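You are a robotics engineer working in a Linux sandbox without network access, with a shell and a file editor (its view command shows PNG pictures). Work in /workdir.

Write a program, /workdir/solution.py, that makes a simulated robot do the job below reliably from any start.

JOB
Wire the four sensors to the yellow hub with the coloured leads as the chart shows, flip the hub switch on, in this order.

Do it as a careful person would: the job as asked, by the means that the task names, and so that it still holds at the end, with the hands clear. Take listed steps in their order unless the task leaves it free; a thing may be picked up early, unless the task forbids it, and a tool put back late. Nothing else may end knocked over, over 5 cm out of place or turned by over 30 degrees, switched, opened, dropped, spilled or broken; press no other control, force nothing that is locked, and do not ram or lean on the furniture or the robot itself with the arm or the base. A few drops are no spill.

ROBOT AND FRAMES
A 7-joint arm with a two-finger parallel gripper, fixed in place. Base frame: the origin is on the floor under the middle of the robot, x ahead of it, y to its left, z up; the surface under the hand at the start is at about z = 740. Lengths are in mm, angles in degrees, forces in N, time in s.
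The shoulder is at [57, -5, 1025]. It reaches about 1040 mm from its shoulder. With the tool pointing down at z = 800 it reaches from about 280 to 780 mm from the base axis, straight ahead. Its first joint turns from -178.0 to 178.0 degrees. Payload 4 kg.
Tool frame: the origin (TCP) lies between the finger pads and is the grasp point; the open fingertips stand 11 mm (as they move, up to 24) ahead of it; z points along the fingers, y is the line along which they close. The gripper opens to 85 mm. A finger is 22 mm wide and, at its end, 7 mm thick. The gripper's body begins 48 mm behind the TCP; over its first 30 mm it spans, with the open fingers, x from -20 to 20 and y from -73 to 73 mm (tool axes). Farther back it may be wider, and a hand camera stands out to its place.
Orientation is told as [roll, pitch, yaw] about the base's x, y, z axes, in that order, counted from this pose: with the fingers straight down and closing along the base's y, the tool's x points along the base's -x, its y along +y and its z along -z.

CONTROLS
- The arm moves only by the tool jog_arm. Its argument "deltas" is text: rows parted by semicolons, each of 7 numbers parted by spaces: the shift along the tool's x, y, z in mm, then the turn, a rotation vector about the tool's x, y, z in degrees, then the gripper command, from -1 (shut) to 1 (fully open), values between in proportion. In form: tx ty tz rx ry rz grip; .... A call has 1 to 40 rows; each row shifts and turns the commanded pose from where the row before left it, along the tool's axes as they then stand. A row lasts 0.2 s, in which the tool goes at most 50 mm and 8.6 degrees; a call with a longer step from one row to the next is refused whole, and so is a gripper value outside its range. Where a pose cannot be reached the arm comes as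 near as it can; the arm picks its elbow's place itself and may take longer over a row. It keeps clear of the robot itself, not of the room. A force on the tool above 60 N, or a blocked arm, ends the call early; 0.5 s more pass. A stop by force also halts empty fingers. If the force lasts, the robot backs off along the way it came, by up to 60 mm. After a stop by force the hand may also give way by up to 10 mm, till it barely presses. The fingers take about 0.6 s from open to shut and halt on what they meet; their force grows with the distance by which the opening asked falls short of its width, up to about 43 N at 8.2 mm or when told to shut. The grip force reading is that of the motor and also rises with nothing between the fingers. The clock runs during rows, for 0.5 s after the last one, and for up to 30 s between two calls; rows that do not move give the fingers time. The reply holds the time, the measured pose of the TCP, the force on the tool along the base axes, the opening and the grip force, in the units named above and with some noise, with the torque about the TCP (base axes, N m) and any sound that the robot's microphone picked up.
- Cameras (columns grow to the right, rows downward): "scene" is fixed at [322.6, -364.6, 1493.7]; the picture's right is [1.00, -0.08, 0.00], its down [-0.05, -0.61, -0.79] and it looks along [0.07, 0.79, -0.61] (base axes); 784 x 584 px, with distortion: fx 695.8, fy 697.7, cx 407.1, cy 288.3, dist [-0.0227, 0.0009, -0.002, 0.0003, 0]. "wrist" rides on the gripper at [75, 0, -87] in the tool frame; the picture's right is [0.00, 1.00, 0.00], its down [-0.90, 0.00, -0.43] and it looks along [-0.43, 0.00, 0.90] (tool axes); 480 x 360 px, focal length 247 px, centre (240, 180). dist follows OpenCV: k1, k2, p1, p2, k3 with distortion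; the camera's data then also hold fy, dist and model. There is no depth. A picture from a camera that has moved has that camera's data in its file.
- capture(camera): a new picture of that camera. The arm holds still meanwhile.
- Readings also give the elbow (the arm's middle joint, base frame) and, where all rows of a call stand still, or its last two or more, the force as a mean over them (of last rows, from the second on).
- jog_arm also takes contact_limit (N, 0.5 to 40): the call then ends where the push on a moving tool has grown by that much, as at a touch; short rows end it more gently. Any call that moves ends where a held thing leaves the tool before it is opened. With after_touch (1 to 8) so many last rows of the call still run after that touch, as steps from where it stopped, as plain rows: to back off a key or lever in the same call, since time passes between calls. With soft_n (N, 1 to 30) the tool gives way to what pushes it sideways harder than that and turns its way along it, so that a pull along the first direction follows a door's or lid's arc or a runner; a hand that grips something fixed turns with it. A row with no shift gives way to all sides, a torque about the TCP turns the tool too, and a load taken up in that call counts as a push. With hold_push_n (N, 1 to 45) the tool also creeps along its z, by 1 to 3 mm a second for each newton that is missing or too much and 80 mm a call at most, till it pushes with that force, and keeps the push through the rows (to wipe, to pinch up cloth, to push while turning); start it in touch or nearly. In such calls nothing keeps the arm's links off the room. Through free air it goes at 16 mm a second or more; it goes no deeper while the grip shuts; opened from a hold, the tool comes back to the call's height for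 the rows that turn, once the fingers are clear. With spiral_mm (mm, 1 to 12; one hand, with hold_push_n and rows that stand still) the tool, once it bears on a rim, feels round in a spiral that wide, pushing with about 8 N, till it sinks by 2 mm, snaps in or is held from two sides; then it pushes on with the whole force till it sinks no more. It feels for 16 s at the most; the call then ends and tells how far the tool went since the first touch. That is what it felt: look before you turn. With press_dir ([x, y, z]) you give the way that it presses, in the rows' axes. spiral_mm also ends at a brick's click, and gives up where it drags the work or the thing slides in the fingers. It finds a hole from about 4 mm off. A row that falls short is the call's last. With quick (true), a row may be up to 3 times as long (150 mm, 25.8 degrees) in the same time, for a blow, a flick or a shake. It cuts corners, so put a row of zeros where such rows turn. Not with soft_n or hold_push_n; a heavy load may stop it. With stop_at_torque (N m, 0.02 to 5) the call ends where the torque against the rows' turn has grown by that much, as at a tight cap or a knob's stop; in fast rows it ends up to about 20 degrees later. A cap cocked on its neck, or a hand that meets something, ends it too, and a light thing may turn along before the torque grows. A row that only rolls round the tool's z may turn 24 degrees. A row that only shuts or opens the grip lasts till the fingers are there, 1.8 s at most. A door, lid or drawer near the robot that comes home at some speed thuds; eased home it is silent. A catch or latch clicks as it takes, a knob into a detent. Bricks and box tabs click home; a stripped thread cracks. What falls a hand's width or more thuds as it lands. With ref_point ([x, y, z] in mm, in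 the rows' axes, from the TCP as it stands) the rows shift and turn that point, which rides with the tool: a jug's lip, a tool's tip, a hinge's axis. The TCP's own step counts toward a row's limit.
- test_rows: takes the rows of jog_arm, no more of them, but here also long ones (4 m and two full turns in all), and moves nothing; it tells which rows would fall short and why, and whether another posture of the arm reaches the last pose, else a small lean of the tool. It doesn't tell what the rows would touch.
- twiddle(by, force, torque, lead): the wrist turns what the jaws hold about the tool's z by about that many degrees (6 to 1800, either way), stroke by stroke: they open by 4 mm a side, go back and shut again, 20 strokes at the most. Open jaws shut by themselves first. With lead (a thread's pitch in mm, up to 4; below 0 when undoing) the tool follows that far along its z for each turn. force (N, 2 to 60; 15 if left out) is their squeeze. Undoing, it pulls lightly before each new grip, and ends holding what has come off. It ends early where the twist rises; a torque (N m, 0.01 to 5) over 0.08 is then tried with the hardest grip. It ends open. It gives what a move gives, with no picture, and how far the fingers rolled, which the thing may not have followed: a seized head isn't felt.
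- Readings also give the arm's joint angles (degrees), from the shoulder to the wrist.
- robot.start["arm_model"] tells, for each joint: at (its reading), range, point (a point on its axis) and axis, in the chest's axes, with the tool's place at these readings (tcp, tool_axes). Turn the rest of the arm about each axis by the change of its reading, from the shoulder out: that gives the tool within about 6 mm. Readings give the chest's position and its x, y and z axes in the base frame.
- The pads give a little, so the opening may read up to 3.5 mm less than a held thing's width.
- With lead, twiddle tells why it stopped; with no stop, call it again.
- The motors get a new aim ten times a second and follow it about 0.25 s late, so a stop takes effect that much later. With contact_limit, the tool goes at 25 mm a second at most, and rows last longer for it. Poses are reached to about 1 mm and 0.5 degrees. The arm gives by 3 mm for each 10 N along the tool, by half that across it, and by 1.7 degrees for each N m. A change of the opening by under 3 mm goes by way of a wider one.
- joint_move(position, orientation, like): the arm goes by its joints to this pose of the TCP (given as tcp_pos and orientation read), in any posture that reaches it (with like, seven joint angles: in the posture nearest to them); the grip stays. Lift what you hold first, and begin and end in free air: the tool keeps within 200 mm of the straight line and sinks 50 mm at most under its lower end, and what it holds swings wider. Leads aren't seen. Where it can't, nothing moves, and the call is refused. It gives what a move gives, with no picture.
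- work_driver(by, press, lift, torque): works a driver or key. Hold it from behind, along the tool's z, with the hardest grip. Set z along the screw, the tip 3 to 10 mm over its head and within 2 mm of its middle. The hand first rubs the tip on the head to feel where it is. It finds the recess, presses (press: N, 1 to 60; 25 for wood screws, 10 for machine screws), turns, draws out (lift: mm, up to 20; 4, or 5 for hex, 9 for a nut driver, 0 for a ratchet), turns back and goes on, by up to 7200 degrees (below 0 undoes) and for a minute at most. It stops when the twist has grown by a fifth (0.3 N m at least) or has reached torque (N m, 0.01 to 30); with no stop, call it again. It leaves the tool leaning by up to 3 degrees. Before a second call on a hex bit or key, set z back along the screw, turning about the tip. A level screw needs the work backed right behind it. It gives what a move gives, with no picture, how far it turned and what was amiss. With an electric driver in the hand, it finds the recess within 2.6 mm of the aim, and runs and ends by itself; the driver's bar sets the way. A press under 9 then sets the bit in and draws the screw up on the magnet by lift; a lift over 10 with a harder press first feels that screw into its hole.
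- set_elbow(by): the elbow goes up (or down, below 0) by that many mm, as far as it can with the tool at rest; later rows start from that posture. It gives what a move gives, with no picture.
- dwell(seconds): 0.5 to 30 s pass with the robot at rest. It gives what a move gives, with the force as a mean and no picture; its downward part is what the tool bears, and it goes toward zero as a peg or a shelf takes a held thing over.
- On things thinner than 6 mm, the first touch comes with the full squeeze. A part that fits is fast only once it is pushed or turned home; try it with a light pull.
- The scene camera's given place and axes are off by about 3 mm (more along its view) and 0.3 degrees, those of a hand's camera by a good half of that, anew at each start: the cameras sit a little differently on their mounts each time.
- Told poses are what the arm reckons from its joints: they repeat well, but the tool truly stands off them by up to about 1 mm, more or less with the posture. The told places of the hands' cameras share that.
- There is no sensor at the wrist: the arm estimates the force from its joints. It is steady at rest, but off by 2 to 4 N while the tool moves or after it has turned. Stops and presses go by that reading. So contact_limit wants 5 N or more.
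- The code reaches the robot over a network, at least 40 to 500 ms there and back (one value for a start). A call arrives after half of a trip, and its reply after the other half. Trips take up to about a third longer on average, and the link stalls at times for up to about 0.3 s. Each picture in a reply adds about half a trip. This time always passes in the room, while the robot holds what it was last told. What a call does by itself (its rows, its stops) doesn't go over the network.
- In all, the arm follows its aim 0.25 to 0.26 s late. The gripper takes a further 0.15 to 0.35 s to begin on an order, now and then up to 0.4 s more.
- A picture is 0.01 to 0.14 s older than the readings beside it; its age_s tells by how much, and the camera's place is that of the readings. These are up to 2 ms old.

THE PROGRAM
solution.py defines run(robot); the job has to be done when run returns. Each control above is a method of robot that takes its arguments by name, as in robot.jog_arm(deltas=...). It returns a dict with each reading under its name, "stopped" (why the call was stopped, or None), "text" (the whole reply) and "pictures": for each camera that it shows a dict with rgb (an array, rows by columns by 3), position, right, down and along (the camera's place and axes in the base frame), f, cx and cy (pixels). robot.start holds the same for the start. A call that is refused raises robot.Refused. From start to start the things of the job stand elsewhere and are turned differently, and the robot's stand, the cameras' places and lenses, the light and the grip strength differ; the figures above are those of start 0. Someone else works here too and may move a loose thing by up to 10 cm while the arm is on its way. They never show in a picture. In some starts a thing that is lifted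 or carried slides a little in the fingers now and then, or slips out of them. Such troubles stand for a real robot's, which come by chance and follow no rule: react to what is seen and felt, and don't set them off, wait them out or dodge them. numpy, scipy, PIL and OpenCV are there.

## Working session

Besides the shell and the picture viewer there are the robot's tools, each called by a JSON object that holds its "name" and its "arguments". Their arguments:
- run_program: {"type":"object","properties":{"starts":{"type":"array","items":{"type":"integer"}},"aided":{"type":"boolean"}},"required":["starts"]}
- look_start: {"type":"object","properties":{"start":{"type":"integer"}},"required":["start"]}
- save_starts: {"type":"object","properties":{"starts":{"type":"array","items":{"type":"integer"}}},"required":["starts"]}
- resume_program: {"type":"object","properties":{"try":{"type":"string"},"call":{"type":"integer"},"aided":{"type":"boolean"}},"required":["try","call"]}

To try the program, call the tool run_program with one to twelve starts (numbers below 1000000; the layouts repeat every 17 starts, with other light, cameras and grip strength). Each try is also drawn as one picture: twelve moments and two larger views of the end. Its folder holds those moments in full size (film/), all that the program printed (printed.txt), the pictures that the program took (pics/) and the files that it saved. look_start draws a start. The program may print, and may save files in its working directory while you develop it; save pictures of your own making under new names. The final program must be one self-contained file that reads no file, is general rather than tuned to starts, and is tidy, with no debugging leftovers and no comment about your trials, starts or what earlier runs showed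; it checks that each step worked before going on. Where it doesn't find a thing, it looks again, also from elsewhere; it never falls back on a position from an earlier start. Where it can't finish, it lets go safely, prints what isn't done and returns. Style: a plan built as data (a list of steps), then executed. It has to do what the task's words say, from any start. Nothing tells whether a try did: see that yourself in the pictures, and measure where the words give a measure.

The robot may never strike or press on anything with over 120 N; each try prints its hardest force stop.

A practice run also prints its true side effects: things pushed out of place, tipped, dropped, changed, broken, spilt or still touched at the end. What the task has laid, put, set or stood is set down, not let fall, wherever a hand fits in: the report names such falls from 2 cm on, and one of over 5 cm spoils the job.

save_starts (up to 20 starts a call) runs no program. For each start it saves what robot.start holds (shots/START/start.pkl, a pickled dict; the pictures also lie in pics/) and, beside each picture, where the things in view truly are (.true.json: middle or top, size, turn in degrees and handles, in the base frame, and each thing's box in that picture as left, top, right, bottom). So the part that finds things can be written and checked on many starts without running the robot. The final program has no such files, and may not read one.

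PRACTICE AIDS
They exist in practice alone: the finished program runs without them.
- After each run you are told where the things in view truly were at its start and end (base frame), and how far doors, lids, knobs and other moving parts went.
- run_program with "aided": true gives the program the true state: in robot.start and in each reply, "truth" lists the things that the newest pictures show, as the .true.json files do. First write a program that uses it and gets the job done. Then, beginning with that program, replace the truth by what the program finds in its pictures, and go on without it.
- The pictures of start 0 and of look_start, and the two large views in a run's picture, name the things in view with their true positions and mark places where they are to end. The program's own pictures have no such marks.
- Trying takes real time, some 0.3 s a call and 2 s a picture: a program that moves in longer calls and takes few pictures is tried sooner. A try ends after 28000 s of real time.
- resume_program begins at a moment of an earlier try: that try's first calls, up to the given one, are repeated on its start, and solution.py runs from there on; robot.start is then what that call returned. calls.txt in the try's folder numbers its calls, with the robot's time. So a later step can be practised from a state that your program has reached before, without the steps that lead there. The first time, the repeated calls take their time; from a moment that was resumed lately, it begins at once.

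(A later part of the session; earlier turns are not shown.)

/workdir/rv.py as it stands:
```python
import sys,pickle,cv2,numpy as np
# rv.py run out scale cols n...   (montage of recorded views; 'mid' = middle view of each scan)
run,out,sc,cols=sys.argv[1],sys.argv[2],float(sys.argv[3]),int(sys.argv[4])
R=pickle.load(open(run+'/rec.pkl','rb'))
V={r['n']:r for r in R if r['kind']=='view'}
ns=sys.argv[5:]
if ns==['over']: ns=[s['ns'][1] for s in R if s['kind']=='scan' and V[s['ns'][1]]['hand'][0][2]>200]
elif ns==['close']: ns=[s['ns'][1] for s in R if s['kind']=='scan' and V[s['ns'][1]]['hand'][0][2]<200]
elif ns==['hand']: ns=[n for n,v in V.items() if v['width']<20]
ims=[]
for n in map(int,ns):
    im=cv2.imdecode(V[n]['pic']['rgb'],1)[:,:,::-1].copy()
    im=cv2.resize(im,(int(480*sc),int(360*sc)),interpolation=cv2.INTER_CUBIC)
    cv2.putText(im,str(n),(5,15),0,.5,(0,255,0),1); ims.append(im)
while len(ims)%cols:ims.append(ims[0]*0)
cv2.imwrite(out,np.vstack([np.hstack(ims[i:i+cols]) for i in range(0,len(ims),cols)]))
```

{"name": "run_program", "arguments": {"starts": [3008,3025,2999,3006,3023,2993,3010,3003,3020,2992,2996,3000], "aided": true}}

```text
start 3008: the program ran to its end; ended at 626 s after 336 calls; force stops 0; side effects: none; picture: runs/041_start3008/film.png
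truly, at the start (base frame, mm): yellow lead middle [196.0, 366.0, 744.0]; yellow plug middle [227.0, 493.0, 747.0], turned -25.0 degrees; yellow plug middle [276.0, 470.0, 747.0], turned -26.0 degrees; black lead middle [356.0, 322.0, 743.0]; black plug middle [469.0, 387.0, 747.0], turned -72.0 degrees; black plug middle [486.0, 336.0, 747.0], turned -72.0 degrees; orange lead middle [504.0, 180.0, 743.0]; orange plug middle [565.0, 296.0, 747.0], turned -40.0 degrees; orange plug middle [607.0, 261.0, 747.0], turned -40.0 degrees; blue lead middle [251.0, 391.0, 743.0]; blue plug middle [351.0, 476.0, 747.0], turned -62.0 degrees; blue plug middle [376.0, 428.0, 747.0], turned -62.0 degrees; hub switch middle [489.0, 489.0, 831.0], turned to 0.0 degrees (shut 0.0, open 90.0)
truly, at the end (base frame, mm): yellow lead middle [284.0, 465.0, 762.0]; yellow plug middle [293.0, 625.0, 785.0], turned -45.0 degrees; yellow plug middle [445.0, 473.0, 785.0], turned -45.0 degrees; black lead middle [410.0, 350.0, 760.0]; black plug middle [416.0, 501.0, 785.0], turned -45.0 degrees; black plug middle [586.0, 332.0, 785.0], turned -45.0 degrees; orange lead middle [485.0, 257.0, 761.0]; orange plug middle [529.0, 388.0, 785.0], turned -46.0 degrees; orange plug middle [625.0, 293.0, 785.0], turned -45.0 degrees; blue lead middle [355.0, 408.0, 762.0]; blue plug middle [331.0, 586.0, 785.0], turned -45.0 degrees; blue plug middle [501.0, 416.0, 785.0], turned -45.0 degrees; hub switch middle [489.0, 489.0, 831.0], turned to 90.0 degrees (shut 0.0, open 90.0); wiring chart middle [659.0, 617.0, 873.0], turned -47.0 degrees
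truly, parts that move: hub switch turns from 0 (shut) to 90 (open) degrees: 0 at the start, 0 to 90 on the way, 90 at the end
The chart shows yellow: LOW to 3, blue: MID to 5, black: HIGH to 2, orange: TOP to 6
Done: the sensors are wired as the chart shows and the hub is switched on.

start 3025: the program ran to its end; ended at 588 s after 337 calls; force stops 0; side effects: none; picture: runs/041_start3025/film.png
truly, at the start (base frame, mm): yellow lead middle [196.0, 366.0, 744.0]; yellow plug middle [227.0, 493.0, 747.0], turned -25.0 degrees; yellow plug middle [276.0, 470.0, 747.0], turned -26.0 degrees; black lead middle [356.0, 322.0, 743.0]; black plug middle [469.0, 387.0, 747.0], turned -72.0 degrees; black plug middle [486.0, 336.0, 747.0], turned -72.0 degrees; orange lead middle [504.0, 180.0, 743.0]; orange plug middle [565.0, 296.0, 747.0], turned -40.0 degrees; orange plug middle [607.0, 261.0, 747.0], turned -40.0 degrees; blue lead middle [251.0, 391.0, 743.0]; blue plug middle [351.0, 476.0, 747.0], turned -62.0 degrees; blue plug middle [376.0, 428.0, 747.0], turned -62.0 degrees; hub switch middle [489.0, 489.0, 831.0], turned to 0.0 degrees (shut 0.0, open 90.0)
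truly, at the end (base frame, mm): yellow lead middle [285.0, 464.0, 762.0]; yellow plug middle [293.0, 625.0, 785.0], turned -45.0 degrees; yellow plug middle [445.0, 473.0, 785.0], turned -45.0 degrees; black lead middle [408.0, 354.0, 761.0]; black plug middle [416.0, 501.0, 785.0], turned -45.0 degrees; black plug middle [586.0, 332.0, 785.0], turned -45.0 degrees; orange lead middle [484.0, 258.0, 761.0]; orange plug middle [529.0, 388.0, 785.0], turned -45.0 degrees; orange plug middle [625.0, 292.0, 785.0], turned -45.0 degrees; blue lead middle [355.0, 408.0, 763.0]; blue plug middle [331.0, 586.0, 785.0], turned -45.0 degrees; blue plug middle [501.0, 416.0, 785.0], turned -45.0 degrees; hub switch middle [489.0, 489.0, 831.0], turned to 90.0 degrees (shut 0.0, open 90.0); wiring chart middle [659.0, 617.0, 873.0], turned -47.0 degrees
truly, parts that move: hub switch turns from 0 (shut) to 90 (open) degrees: 0 at the start, 0 to 90 on the way, 90 at the end
The chart shows yellow: LOW to 3, blue: MID to 5, black: HIGH to 2, orange: TOP to 6
Done: the sensors are wired as the chart shows and the hub is switched on.

start 2999: the program ran to its end; ended at 611 s after 362 calls; force stops 0; side effects: none; picture: runs/041_start2999/film.png
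truly, at the start (base frame, mm): yellow lead middle [232.0, 426.0, 743.0]; yellow plug middle [292.0, 543.0, 747.0], turned -39.0 degrees; yellow plug middle [334.0, 509.0, 747.0], turned -39.0 degrees; black lead middle [392.0, 243.0, 744.0]; black plug middle [476.0, 336.0, 747.0], turned -50.0 degrees; black plug middle [514.0, 300.0, 747.0], turned -54.0 degrees; orange lead middle [370.0, 104.0, 743.0]; orange plug middle [473.0, 181.0, 747.0], turned -61.0 degrees; orange plug middle [498.0, 137.0, 747.0], turned -67.0 degrees; blue lead middle [273.0, 233.0, 743.0]; blue plug middle [316.0, 356.0, 747.0], turned -31.0 degrees; blue plug middle [362.0, 328.0, 747.0], turned -32.0 degrees; hub switch middle [489.0, 419.0, 831.0], turned to 0.0 degrees (shut 0.0, open 90.0)
truly, at the end (base frame, mm): yellow lead middle [286.0, 392.0, 762.0]; yellow plug middle [293.0, 554.0, 785.0], turned -45.0 degrees; yellow plug middle [445.0, 402.0, 785.0], turned -45.0 degrees; black lead middle [415.0, 270.0, 761.0]; black plug middle [416.0, 430.0, 785.0], turned -45.0 degrees; black plug middle [586.0, 261.0, 785.0], turned -45.0 degrees; orange lead middle [489.0, 181.0, 763.0]; orange plug middle [529.0, 317.0, 785.0], turned -45.0 degrees; orange plug middle [625.0, 222.0, 785.0], turned -45.0 degrees; blue lead middle [337.0, 347.0, 760.0]; blue plug middle [332.0, 515.0, 785.0], turned -44.0 degrees; blue plug middle [501.0, 346.0, 785.0], turned -46.0 degrees; hub switch middle [489.0, 419.0, 831.0], turned to 89.9 degrees (shut 0.0, open 90.0); wiring chart middle [604.0, 607.0, 873.0], turned -46.0 degrees
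truly, parts that move: hub switch turns from 0 (shut) to 90 (open) degrees: 0 at the start, 0 to 89.9 on the way, 89.9 at the end
The chart shows yellow: LOW to 3, blue: MID to 5, black: HIGH to 2, orange: TOP to 6
Done: the sensors are wired as the chart shows and the hub is switched on.

start 3006: the program ran to its end; ended at 532 s after 295 calls; force stops 0; side effects: none; picture: runs/041_start3006/film.png
truly, at the start (base frame, mm): yellow lead middle [158.0, 466.0, 743.0]; yellow plug middle [261.0, 546.0, 747.0], turned -64.0 degrees; yellow plug middle [285.0, 497.0, 747.0], turned -64.0 degrees; black lead middle [313.0, 282.0, 743.0]; black plug middle [407.0, 372.0, 747.0], turned -58.0 degrees; black plug middle [436.0, 326.0, 747.0], turned -58.0 degrees; orange lead middle [397.0, 151.0, 743.0]; orange plug middle [450.0, 271.0, 747.0], turned -36.0 degrees; orange plug middle [494.0, 239.0, 747.0], turned -36.0 degrees; blue lead middle [356.0, 344.0, 748.0]; blue plug middle [371.0, 473.0, 747.0], turned -17.0 degrees; blue plug middle [422.0, 457.0, 747.0], turned -17.0 degrees; hub switch middle [489.0, 489.0, 831.0], turned to 0.0 degrees (shut 0.0, open 90.0)
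truly, at the end (base frame, mm): yellow lead middle [283.0, 467.0, 761.0]; yellow plug middle [293.0, 625.0, 785.0], turned -45.0 degrees; yellow plug middle [444.0, 473.0, 785.0], turned -46.0 degrees; black lead middle [418.0, 336.0, 763.0]; black plug middle [416.0, 501.0, 785.0], turned -45.0 degrees; black plug middle [586.0, 331.0, 785.0], turned -45.0 degrees; orange lead middle [491.0, 250.0, 761.0]; orange plug middle [529.0, 388.0, 785.0], turned -45.0 degrees; orange plug middle [625.0, 293.0, 785.0], turned -45.0 degrees; blue lead middle [337.0, 417.0, 765.0]; blue plug middle [332.0, 586.0, 785.0], turned -44.0 degrees; blue plug middle [501.0, 416.0, 785.0], turned -45.0 degrees; hub switch middle [489.0, 489.0, 831.0], turned to 90.0 degrees (shut 0.0, open 90.0); wiring chart middle [656.0, 618.0, 873.0], turned -48.0 degrees
truly, parts that move: hub switch turns from 0 (shut) to 90 (open) degrees: 0 at the start, 0 to 90 on the way, 90 at the end
The chart shows yellow: LOW to 3, blue: MID to 5, black: HIGH to 2, orange: TOP to 6
Done: the sensors are wired as the chart shows and the hub is switched on.

start 3023: the program ran to its end; ended at 491 s after 309 calls; force stops 0; side effects: none; picture: runs/041_start3023/film.png
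truly, at the start (base frame, mm): yellow lead middle [158.0, 466.0, 743.0]; yellow plug middle [261.0, 546.0, 747.0], turned -64.0 degrees; yellow plug middle [285.0, 497.0, 747.0], turned -64.0 degrees; black lead middle [313.0, 282.0, 743.0]; black plug middle [408.0, 372.0, 747.0], turned -58.0 degrees; black plug middle [436.0, 326.0, 747.0], turned -58.0 degrees; orange lead middle [397.0, 151.0, 743.0]; orange plug middle [450.0, 271.0, 747.0], turned -36.0 degrees; orange plug middle [494.0, 239.0, 747.0], turned -36.0 degrees; blue lead middle [356.0, 344.0, 748.0]; blue plug middle [371.0, 473.0, 747.0], turned -17.0 degrees; blue plug middle [422.0, 457.0, 747.0], turned -17.0 degrees; hub switch middle [489.0, 489.0, 831.0], turned to 0.0 degrees (shut 0.0, open 90.0)
truly, at the end (base frame, mm): yellow lead middle [285.0, 464.0, 761.0]; yellow plug middle [292.0, 625.0, 785.0], turned -45.0 degrees; yellow plug middle [445.0, 473.0, 785.0], turned -45.0 degrees; black lead middle [420.0, 334.0, 761.0]; black plug middle [416.0, 501.0, 785.0], turned -44.0 degrees; black plug middle [586.0, 331.0, 785.0], turned -45.0 degrees; orange lead middle [491.0, 250.0, 761.0]; orange plug middle [529.0, 388.0, 785.0], turned -45.0 degrees; orange plug middle [625.0, 292.0, 785.0], turned -45.0 degrees; blue lead middle [337.0, 418.0, 763.0]; blue plug middle [331.0, 586.0, 785.0], turned -45.0 degrees; blue plug middle [501.0, 416.0, 785.0], turned -45.0 degrees; hub switch middle [489.0, 489.0, 831.0], turned to 89.8 degrees (shut 0.0, open 90.0); wiring chart middle [656.0, 618.0, 873.0], turned -48.0 degrees
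truly, parts that move: hub switch turns from 0 (shut) to 90 (open) degrees: 0 at the start, 0 to 89.9 on the way, 89.8 at the end
The chart shows yellow: LOW to 3, blue: MID to 5, black: HIGH to 2, orange: TOP to 6
Done: the sensors are wired as the chart shows and the hub is switched on.

start 2993: the program ran to its end; ended at 578 s after 377 calls; force stops 0; side effects: none; picture: runs/041_start2993/film.png
truly, at the start (base frame, mm): yellow lead middle [131.0, 556.0, 743.0]; yellow plug middle [238.0, 632.0, 747.0], turned -66.0 degrees; yellow plug middle [260.0, 582.0, 747.0], turned -66.0 degrees; black lead middle [302.0, 220.0, 743.0]; black plug middle [353.0, 324.0, 747.0], turned -45.0 degrees; black plug middle [424.0, 302.0, 747.0], turned -50.0 degrees; orange lead middle [493.0, 93.0, 743.0]; orange plug middle [510.0, 222.0, 747.0], turned -19.0 degrees; orange plug middle [561.0, 205.0, 747.0], turned -19.0 degrees; blue lead middle [266.0, 351.0, 743.0]; blue plug middle [328.0, 460.0, 747.0], turned -38.0 degrees; blue plug middle [372.0, 434.0, 747.0], turned -44.0 degrees; hub switch middle [454.0, 454.0, 831.0], turned to 0.0 degrees (shut 0.0, open 90.0)
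truly, at the end (base frame, mm): yellow lead middle [249.0, 441.0, 777.0]; yellow plug middle [409.0, 437.0, 785.0], turned -45.0 degrees; yellow plug middle [257.0, 590.0, 785.0], turned 123.0 degrees; black lead middle [384.0, 300.0, 761.0]; black plug middle [381.0, 466.0, 785.0], turned -44.0 degrees; black plug middle [551.0, 296.0, 785.0], turned -45.0 degrees; orange lead middle [451.0, 219.0, 762.0]; orange plug middle [494.0, 353.0, 785.0], turned -45.0 degrees; orange plug middle [590.0, 257.0, 785.0], turned -45.0 degrees; blue lead middle [303.0, 381.0, 761.0]; blue plug middle [296.0, 550.0, 785.0], turned -44.0 degrees; blue plug middle [466.0, 381.0, 785.0], turned -45.0 degrees; hub switch middle [454.0, 454.0, 831.0], turned to 89.8 degrees (shut 0.0, open 90.0); wiring chart middle [578.0, 622.0, 873.0], turned -48.0 degrees
truly, parts that move: hub switch turns from 0 (shut) to 90 (open) degrees: 0 at the start, 0 to 90 on the way, 89.8 at the end
The chart shows yellow: LOW to 3, blue: MID to 5, black: HIGH to 2, orange: TOP to 6
Done: the sensors are wired as the chart shows and the hub is switched on.

start 3010: the program ran to its end; ended at 640 s after 369 calls; force stops 0; side effects: none; picture: runs/041_start3010/film.png
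truly, at the start (base frame, mm): yellow lead middle [131.0, 556.0, 743.0]; yellow plug middle [238.0, 632.0, 747.0], turned -66.0 degrees; yellow plug middle [260.0, 582.0, 747.0], turned -66.0 degrees; black lead middle [302.0, 220.0, 743.0]; black plug middle [353.0, 324.0, 747.0], turned -45.0 degrees; black plug middle [424.0, 302.0, 747.0], turned -50.0 degrees; orange lead middle [493.0, 93.0, 743.0]; orange plug middle [510.0, 222.0, 747.0], turned -19.0 degrees; orange plug middle [561.0, 205.0, 747.0], turned -19.0 degrees; blue lead middle [266.0, 351.0, 743.0]; blue plug middle [328.0, 460.0, 747.0], turned -38.0 degrees; blue plug middle [372.0, 434.0, 747.0], turned -44.0 degrees; hub switch middle [454.0, 454.0, 831.0], turned to 0.0 degrees (shut 0.0, open 90.0)
truly, at the end (base frame, mm): yellow lead middle [257.0, 439.0, 778.0]; yellow plug middle [409.0, 437.0, 785.0], turned -45.0 degrees; yellow plug middle [257.0, 589.0, 785.0], turned -45.0 degrees; black lead middle [384.0, 300.0, 761.0]; black plug middle [381.0, 466.0, 785.0], turned -45.0 degrees; black plug middle [551.0, 296.0, 785.0], turned -45.0 degrees; orange lead middle [451.0, 219.0, 761.0]; orange plug middle [494.0, 353.0, 785.0], turned -45.0 degrees; orange plug middle [590.0, 257.0, 785.0], turned -45.0 degrees; blue lead middle [301.0, 386.0, 757.0]; blue plug middle [296.0, 551.0, 784.0], turned -45.0 degrees; blue plug middle [466.0, 381.0, 785.0], turned -45.0 degrees; hub switch middle [454.0, 454.0, 831.0], turned to 89.9 degrees (shut 0.0, open 90.0); wiring chart middle [578.0, 622.0, 873.0], turned -48.0 degrees
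truly, parts that move: hub switch turns from 0 (shut) to 90 (open) degrees: 0 at the start, 0 to 90 on the way, 89.9 at the end
The chart shows yellow: LOW to 3, blue: MID to 5, black: HIGH to 2, orange: TOP to 6
seat plug 8 of 8: the yellow plug is no longer seen under the hand
Done: the sensors are wired as the chart shows and the hub is switched on.

start 3003: the program ran to its end; ended at 512 s after 312 calls; force stops 0; side effects: none; picture: runs/041_start3003/film.png
truly, at the start (base frame, mm): yellow lead middle [243.0, 539.0, 743.0]; yellow plug middle [332.0, 636.0, 747.0], turned -54.0 degrees; yellow plug middle [363.0, 592.0, 747.0], turned -54.0 degrees; black lead middle [432.0, 269.0, 743.0]; black plug middle [491.0, 386.0, 747.0], turned -39.0 degrees; black plug middle [533.0, 352.0, 747.0], turned -39.0 degrees; orange lead middle [622.0, 207.0, 743.0]; orange plug middle [643.0, 336.0, 747.0], turned -21.0 degrees; orange plug middle [694.0, 317.0, 747.0], turned -21.0 degrees; blue lead middle [350.0, 374.0, 743.0]; blue plug middle [409.0, 491.0, 747.0], turned -39.0 degrees; blue plug middle [451.0, 457.0, 747.0], turned -39.0 degrees; hub switch middle [525.0, 525.0, 831.0], turned to 0.0 degrees (shut 0.0, open 90.0)
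truly, at the end (base frame, mm): yellow lead middle [319.0, 501.0, 762.0]; yellow plug middle [328.0, 660.0, 785.0], turned -45.0 degrees; yellow plug middle [480.0, 508.0, 785.0], turned -46.0 degrees; black lead middle [460.0, 366.0, 761.0]; black plug middle [452.0, 536.0, 785.0], turned -43.0 degrees; black plug middle [621.0, 367.0, 785.0], turned -45.0 degrees; orange lead middle [525.0, 287.0, 762.0]; orange plug middle [565.0, 423.0, 785.0], turned -46.0 degrees; orange plug middle [660.0, 328.0, 786.0], turned -45.0 degrees; blue lead middle [371.0, 454.0, 760.0]; blue plug middle [367.0, 621.0, 785.0], turned -46.0 degrees; blue plug middle [536.0, 452.0, 785.0], turned -45.0 degrees; hub switch middle [525.0, 525.0, 831.0], turned to 90.0 degrees (shut 0.0, open 90.0); wiring chart middle [673.0, 656.0, 873.0], turned -45.0 degrees
truly, parts that move: hub switch turns from 0 (shut) to 90 (open) degrees: 0 at the start, 0 to 90 on the way, 90 at the end
The chart shows yellow: LOW to 3, blue: MID to 5, black: HIGH to 2, orange: TOP to 6
Done: the sensors are wired as the chart shows and the hub is switched on.

start 3020: the program ran to its end; ended at 763 s after 385 calls; force stops 0; side effects: none; picture: runs/041_start3020/film.png
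truly, at the start (base frame, mm): yellow lead middle [243.0, 539.0, 743.0]; yellow plug middle [332.0, 636.0, 747.0], turned -54.0 degrees; yellow plug middle [363.0, 592.0, 747.0], turned -54.0 degrees; black lead middle [432.0, 269.0, 743.0]; black plug middle [491.0, 386.0, 747.0], turned -39.0 degrees; black plug middle [533.0, 352.0, 747.0], turned -39.0 degrees; orange lead middle [622.0, 207.0, 743.0]; orange plug middle [643.0, 336.0, 747.0], turned -21.0 degrees; orange plug middle [694.0, 317.0, 747.0], turned -21.0 degrees; blue lead middle [350.0, 374.0, 743.0]; blue plug middle [409.0, 491.0, 747.0], turned -39.0 degrees; blue plug middle [451.0, 457.0, 747.0], turned -39.0 degrees; hub switch middle [525.0, 525.0, 831.0], turned to 0.0 degrees (shut 0.0, open 90.0)
truly, at the end (base frame, mm): yellow lead middle [319.0, 501.0, 761.0]; yellow plug middle [328.0, 660.0, 785.0], turned -45.0 degrees; yellow plug middle [480.0, 508.0, 785.0], turned -45.0 degrees; black lead middle [467.0, 366.0, 761.0]; black plug middle [451.0, 536.0, 784.0], turned -46.0 degrees; black plug middle [621.0, 367.0, 785.0], turned -45.0 degrees; orange lead middle [524.0, 288.0, 762.0]; orange plug middle [565.0, 423.0, 785.0], turned -45.0 degrees; orange plug middle [660.0, 328.0, 785.0], turned -45.0 degrees; blue lead middle [374.0, 452.0, 759.0]; blue plug middle [367.0, 621.0, 785.0], turned -45.0 degrees; blue plug middle [536.0, 452.0, 785.0], turned -45.0 degrees; hub switch middle [525.0, 525.0, 831.0], turned to 90.0 degrees (shut 0.0, open 90.0); wiring chart middle [673.0, 656.0, 873.0], turned -45.0 degrees
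truly, parts that move: hub switch turns from 0 (shut) to 90 (open) degrees: 0 at the start, 0 to 90 on the way, 90 at the end
The chart shows yellow: LOW to 3, blue: MID to 5, black: HIGH to 2, orange: TOP to 6
seat plug 7 of 8: the lead is held back on the way to its place
check the wiring: the plug in 2 stood out by 6 mm and was pushed in again
Done: the sensors are wired as the chart shows and the hub is switched on.

start 2992: the program ran to its end; ended at 521 s after 343 calls; force stops 0; side effects: none; picture: runs/041_start2992/film.png
truly, at the start (base frame, mm): yellow lead middle [115.0, 454.0, 743.0]; yellow plug middle [204.0, 549.0, 747.0], turned -55.0 degrees; yellow plug middle [236.0, 505.0, 747.0], turned -55.0 degrees; black lead middle [332.0, 182.0, 743.0]; black plug middle [364.0, 308.0, 747.0], turned -25.0 degrees; black plug middle [413.0, 285.0, 747.0], turned -25.0 degrees; orange lead middle [436.0, 142.0, 743.0]; orange plug middle [494.0, 260.0, 747.0], turned -39.0 degrees; orange plug middle [536.0, 226.0, 747.0], turned -39.0 degrees; blue lead middle [287.0, 331.0, 743.0]; blue plug middle [344.0, 448.0, 747.0], turned -38.0 degrees; blue plug middle [386.0, 415.0, 747.0], turned -38.0 degrees; hub switch middle [454.0, 454.0, 831.0], turned to 0.0 degrees (shut 0.0, open 90.0)
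truly, at the end (base frame, mm): yellow lead middle [249.0, 430.0, 762.0]; yellow plug middle [257.0, 589.0, 785.0], turned -44.0 degrees; yellow plug middle [409.0, 437.0, 785.0], turned -45.0 degrees; black lead middle [385.0, 298.0, 763.0]; black plug middle [381.0, 466.0, 785.0], turned -45.0 degrees; black plug middle [551.0, 296.0, 785.0], turned -45.0 degrees; orange lead middle [448.0, 224.0, 761.0]; orange plug middle [494.0, 353.0, 785.0], turned -45.0 degrees; orange plug middle [590.0, 257.0, 785.0], turned -44.0 degrees; blue lead middle [302.0, 382.0, 761.0]; blue plug middle [296.0, 550.0, 785.0], turned -45.0 degrees; blue plug middle [466.0, 381.0, 785.0], turned -45.0 degrees; hub switch middle [454.0, 454.0, 831.0], turned to 89.8 degrees (shut 0.0, open 90.0); wiring chart middle [654.0, 542.0, 873.0], turned -47.0 degrees
truly, parts that move: hub switch turns from 0 (shut) to 90 (open) degrees: 0 at the start, 0 to 89.8 on the way, 89.8 at the end
The chart shows yellow: LOW to 3, blue: MID to 5, black: HIGH to 2, orange: TOP to 6
Done: the sensors are wired as the chart shows and the hub is switched on.

start 2996: the program ran to its end; ended at 479 s after 304 calls; force stops 0; side effects: none; picture: runs/041_start2996/film.png
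truly, at the start (base frame, mm): yellow lead middle [192.0, 512.0, 743.0]; yellow plug middle [234.0, 629.0, 747.0], turned -40.0 degrees; yellow plug middle [295.0, 605.0, 747.0], turned -35.0 degrees; black lead middle [365.0, 224.0, 743.0]; black plug middle [393.0, 352.0, 747.0], turned -24.0 degrees; black plug middle [441.0, 329.0, 747.0], turned -30.0 degrees; orange lead middle [394.0, 253.0, 745.0]; orange plug middle [513.0, 307.0, 747.0], turned -79.0 degrees; orange plug middle [525.0, 254.0, 747.0], turned -76.0 degrees; blue lead middle [206.0, 483.0, 745.0]; blue plug middle [329.0, 530.0, 747.0], turned -79.0 degrees; blue plug middle [336.0, 477.0, 747.0], turned -78.0 degrees; hub switch middle [489.0, 489.0, 831.0], turned to 0.0 degrees (shut 0.0, open 90.0)
truly, at the end (base frame, mm): yellow lead middle [286.0, 464.0, 762.0]; yellow plug middle [292.0, 625.0, 785.0], turned -45.0 degrees; yellow plug middle [445.0, 473.0, 785.0], turned -45.0 degrees; black lead middle [421.0, 334.0, 762.0]; black plug middle [416.0, 501.0, 785.0], turned -45.0 degrees; black plug middle [586.0, 332.0, 785.0], turned -46.0 degrees; orange lead middle [489.0, 252.0, 761.0]; orange plug middle [529.0, 388.0, 785.0], turned -45.0 degrees; orange plug middle [625.0, 293.0, 785.0], turned -45.0 degrees; blue lead middle [335.0, 419.0, 761.0]; blue plug middle [331.0, 586.0, 785.0], turned -45.0 degrees; blue plug middle [501.0, 416.0, 785.0], turned -45.0 degrees; hub switch middle [489.0, 489.0, 831.0], turned to 90.0 degrees (shut 0.0, open 90.0); wiring chart middle [638.0, 625.0, 873.0], turned -48.0 degrees
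truly, parts that move: hub switch turns from 0 (shut) to 90 (open) degrees: 0 at the start, 0 to 90 on the way, 90 at the end
The chart shows yellow: LOW to 3, blue: MID to 5, black: HIGH to 2, orange: TOP to 6
Done: the sensors are wired as the chart shows and the hub is switched on.

start 3000: the program ran to its end; ended at 550 s after 305 calls; force stops 0; side effects: none; picture: runs/041_start3000/film.png
truly, at the start (base frame, mm): yellow lead middle [167.0, 503.0, 743.0]; yellow plug middle [267.0, 588.0, 747.0], turned -62.0 degrees; yellow plug middle [293.0, 540.0, 747.0], turned -62.0 degrees; black lead middle [354.0, 211.0, 743.0]; black plug middle [421.0, 323.0, 747.0], turned -43.0 degrees; black plug middle [460.0, 287.0, 747.0], turned -43.0 degrees; orange lead middle [475.0, 117.0, 743.0]; orange plug middle [493.0, 246.0, 747.0], turned -20.0 degrees; orange plug middle [544.0, 228.0, 747.0], turned -20.0 degrees; blue lead middle [210.0, 380.0, 743.0]; blue plug middle [324.0, 444.0, 747.0], turned -72.0 degrees; blue plug middle [340.0, 393.0, 747.0], turned -72.0 degrees; hub switch middle [489.0, 419.0, 831.0], turned to 0.0 degrees (shut 0.0, open 90.0)
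truly, at the end (base frame, mm): yellow lead middle [286.0, 393.0, 762.0]; yellow plug middle [293.0, 554.0, 785.0], turned -45.0 degrees; yellow plug middle [445.0, 402.0, 785.0], turned -45.0 degrees; black lead middle [418.0, 265.0, 762.0]; black plug middle [416.0, 430.0, 785.0], turned -45.0 degrees; black plug middle [586.0, 261.0, 785.0], turned -45.0 degrees; orange lead middle [493.0, 178.0, 761.0]; orange plug middle [529.0, 317.0, 785.0], turned -45.0 degrees; orange plug middle [625.0, 222.0, 785.0], turned -45.0 degrees; blue lead middle [336.0, 348.0, 762.0]; blue plug middle [331.0, 515.0, 785.0], turned -45.0 degrees; blue plug middle [501.0, 346.0, 785.0], turned -45.0 degrees; hub switch middle [489.0, 419.0, 831.0], turned to 89.9 degrees (shut 0.0, open 90.0); wiring chart middle [626.0, 583.0, 873.0], turned -44.0 degrees
truly, parts that move: hub switch turns from 0 (shut) to 90 (open) degrees: 0 at the start, 0 to 90 on the way, 89.9 at the end
The chart shows yellow: LOW to 3, blue: MID to 5, black: HIGH to 2, orange: TOP to 6
Done: the sensors are wired as the chart shows and the hub is switched on.
```

```bash
cd /workdir && cat > st.py <<'E'
import sys,re,glob
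for f in sum((sorted(glob.glob(f'runs/{a}/log.txt')) for a in sys.argv[1:]),[]):
    out=[]
    for l in open(f):
        if l.startswith('HANDLE'): tgt=l.split()[-1]
        elif m:=re.match(r'  take (\w+)\[\s*(\S+)\s+(\S+).*?\] y(\S+) .*? back (\S+) .*?cost (\S+)',l):
            out.append(f"{m[1]}>{tgt}"+(f"({float(m[2]):.0f},{float(m[3]):.0f},{m[4]})b{m[5]}c{m[6]}" if float(m[6])>1.9 or tgt=='None' or abs(int(m[4]))>50 else ''))
        elif m:=re.match(r'  park at \[\s*(\S+)\s+(\S+)',l): out[-1]+=f"P({float(m[1]):.0f},{float(m[2]):.0f})"
        elif 'flightstop' in l: out[-1]+='!F'
        elif 'TROUBLE' in l: out.append('!T')
    print(f[5:-8].replace('_start',':'),'L%d'%(int(f.split('start')[1][:-8])%17),' '.join(out))
E
python3 st.py '041*' '040_start700037' '036_start2075' '036_start2000' '036_start2051' '028_start86'; python3 rv.py runs/041_start2993 v/a.png 0.75 6 over; python3 rv.py runs/041_start3020 v/b.png 0.75 6 over; python3 - <<'E'
import cv2,numpy as np
a=np.vstack([cv2.imread('v/a.png'),cv2.imread('v/b.png')])
a=np.vstack([a[i:i+175] for i in range(0,len(a),270)]); cv2.imwrite('v/a.png',a)
E
```

```text
041:2992 L0 blu>MID bla>HIGH ora>6 bla>2 blu>None(-73,21,-16)b-27c3.8P(-100,-10) ora>None(-86,-223,-24)b-17c3.4P(-115,-230) blu>5 yel>LOW yel>3 ora>TOP
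041:2993 L1 yel>None(-27,278,-22)b-9c1.1P(-115,240) blu>5 bla>2 blu>None(-75,96,20)b-27c3.7P(-100,120) bla>HIGH ora>6 ora>TOP yel>None(-49,230,-23)b-5c0.7P(-130,200) blu>MID yel>3(-185,195,-53)b-4c0.3 yel>LOW
041:2996 L4 ora>TOP bla>2 ora>None(-72,-144,-70)b19c4.3P(-100,-170) ora>6 bla>HIGH blu>5 yel>3 blu>MID yel>LOW
041:2999 L7 blu>None(-165,78,14)b-4c0.1P(-150,110) bla>2 blu>5 bla>None(-65,-100,-22)b-44c4.6P(-100,-140) ora>6 yel>LOW yel>3 blu>MID ora>TOP(-186,-217,-58)b-4c0.2 bla>HIGH(-110,-126,-58)b19c3.6P(-130,-150) bla>HIGH(-113,-160,-67)b-4c0.5
041:3000 L8 bla>2 ora>TOP bla>HIGH ora>6 blu>5 yel>3 yel>None(-37,269,39)b-44c4.5P(-100,240) blu>MID yel>LOW
041:3003 L11 ora>None(-27,-266,25)b-9c1.6P(-115,-240) blu>5 bla>2 yel>LOW yel>3 ora>6 ora>TOP(-168,-115,105)b-8c1.3 blu>MID(-88,67,24)b-4c3.2 bla>HIGH
041:3006 L14 ora>TOP yel>LOW blu>5 yel>3 blu>MID bla>2 ora>6 bla>HIGH
041:3008 L16 bla>2 blu>5 blu>None(-71,92,19)b-27c4.0P(-100,100) yel>LOW yel>3 ora>6 bla>HIGH ora>TOP blu>MID(-96,94,50)b-27c3.9P(-115,120) blu>MID(-118,121,62)b-4c0.2
041:3010 L1 yel>None(-26,278,-22)b-9c1.0P(-115,240) blu>5 bla>2 blu>None(-76,95,20)b-27c3.7P(-100,120) bla>HIGH ora>6 blu>MID ora>TOP yel>LOW yel>3(-105,181,-63)b-4c2.4 !T yel>3(-106,181,-62)b-29c4.2P(-100,140) yel>3
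041:3020 L11 ora>None(-27,-267,24)b-9c1.4P(-115,-240) blu>5 bla>2 yel>LOW yel>3 ora>6 ora>TOP(-179,-104,123)b-12c1.9P(-150,-200) ora>TOP blu>MID(-87,67,23)b-4c3.3!F!F!F !T bla>HIGH blu>MID
041:3023 L14 ora>TOP blu>5 bla>2 blu>None(-55,86,14)b-44c4.6P(-100,100) ora>6 yel>3 blu>MID bla>HIGH yel>LOW
041:3025 L16 bla>2 blu>5 blu>None(-72,90,-2)b-17c3.5P(-100,100) ora>6 bla>HIGH blu>None(-91,98,53)b3c4.2P(-115,120) yel>LOW yel>3 blu>MID(-114,115,59)b-4c0.2 ora>TOP
040:700037 L11 blu>5 yel>LOW yel>3 blu>MID bla>2 ora>6 bla>HIGH ora>TOP(-47,-244,-36)b-5c4.3P(-100,-240) ora>TOP
036:2075 L1 blu>5 bla>2 bla>HIGH ora>6 ora>TOP yel>3 blu>MID(-88,92,44)b-27c3.8P(-100,120) blu>MID yel>LOW(-28,269,40)b-44c6.1P(-100,240) yel>LOW
036:2000 L11 blu>5 bla>2 yel>3 yel>LOW ora>6 blu>MID(-90,66,23)b-9c3.0 bla>HIGH ora>TOP(-30,-261,-31)b-44c4.8P(-100,-240) ora>TOP
036:2051 L11 blu>5 yel>LOW yel>3 blu>MID bla>2 ora>None(-50,-217,24)b-5c0.9P(-100,-210) bla>HIGH ora>6 ora>TOP(-27,-262,-16)b-17c3.4P(-100,-240) ora>TOP
028:86 L1 blu>5 bla>2 bla>HIGH ora>6 ora>TOP yel>3 blu>MID(-93,90,51)b-27c3.9P(-115,110) blu>MID(-118,120,68)b-4c0.4 yel>LOW(-28,269,39)b-44c6.0P(-100,240) yel>LOW
```

View /workdir/v/a.png

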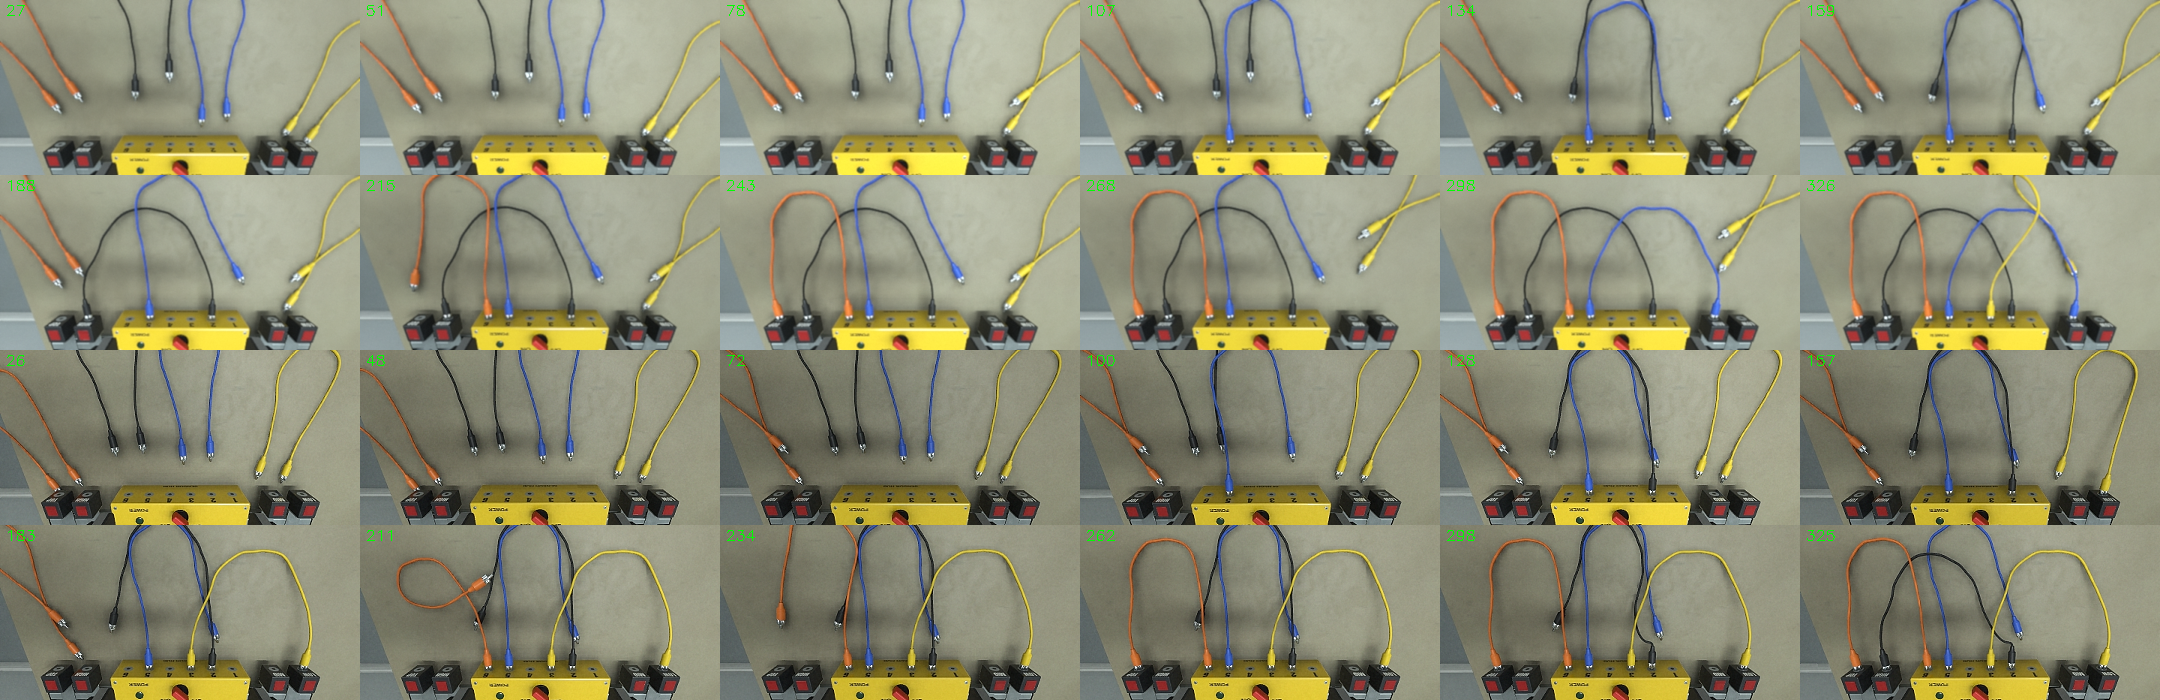

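```bash
cd /workdir; ls; md5sum solution.py solution_v7_clean.py; diff -r src src_v7
```

```text
base.py
build.sh
charts.pkl
chk.py
ed.py
geo.py
jq.py
layouts.pkl
lg.sh
lib.py
lk.py
mkres.py
mont.py
pics
rec.py
res.py
res2.py
runs
rv.py
shots
sm.py
sm.sh
solution.py
solution_v7_clean.py
src
src_v1
src_v2
src_v3
src_v4
src_v5
src_v6
src_v7
st.py
start0
t1.py
t10.py
t11.py
t12.py
t13.py
t14.py
t15.py
t16.py
t17.py
t18.py
t19.py
t2.py
t20.py
t21.py
t22.py
t23.py
t24.py
t25.py
t26.py
t3.py
t4.py
t5.py
t6.py
t7.py
t8.py
t9.py
v
vw.py
x_guard.py
x_high.py
c97190b6afdd36e974df3a2d698a3afe  solution.py
3f336a2e3243d4da23faecc5661f9fc2  solution_v7_clean.py
diff -r src/d_leads.py src_v7/d_leads.py
233,236d232
<     def has_cable(self, plug):
<         distances = np.linalg.norm(self.leads[plug.colour] - plug.at, axis=1)
<         return ((distances > 40) & (distances < 90)).sum() * self.cable_per_point > 3.0
< 
diff -r src/d_plan.py src_v7/d_plan.py
28,32d27
<     @property
<     def cornered(self):
<         """Whether the plug can only be towed, from so near the rig that each further lead will make it harder."""
<         return not self.firm and self.plug.at[0] > LANE_X and not self.doubt
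< 
151c146
<     """The next grasp and its socket, and the same for the plugs that should first be laid in a better place.
---
>     """The next grasp and its socket, and the same for the plugs that should first be laid out of that lead's way.
155,156c150
<     plugs = assign_sockets([plug for plug in bench.plugs if bench.has_cable(plug)],
<                            {socket: wiring[socket] for socket in wiring if socket not in seated})
---
>     plugs = assign_sockets(bench.plugs, {socket: wiring[socket] for socket in wiring if socket not in seated})
179,180c173,174
<     return grasps[first], first, [(grasps[socket], socket) for socket in costs if socket != first and (
<         grasps[socket].cornered or burden(socket, [first]) > burden(socket, ()) + PARKING_PRICE)]
---
>     return grasps[first], first, [(grasps[socket], socket) for socket in costs if socket != first
>                                   and burden(socket, [first]) > burden(socket, ()) + PARKING_PRICE]
diff -r src/f_job.py src_v7/f_job.py
33c33
< MAX_PARKINGS, MAX_PRESSINGS = 8, 4
---
> MAX_PARKINGS, MAX_PRESSINGS = 5, 4
```

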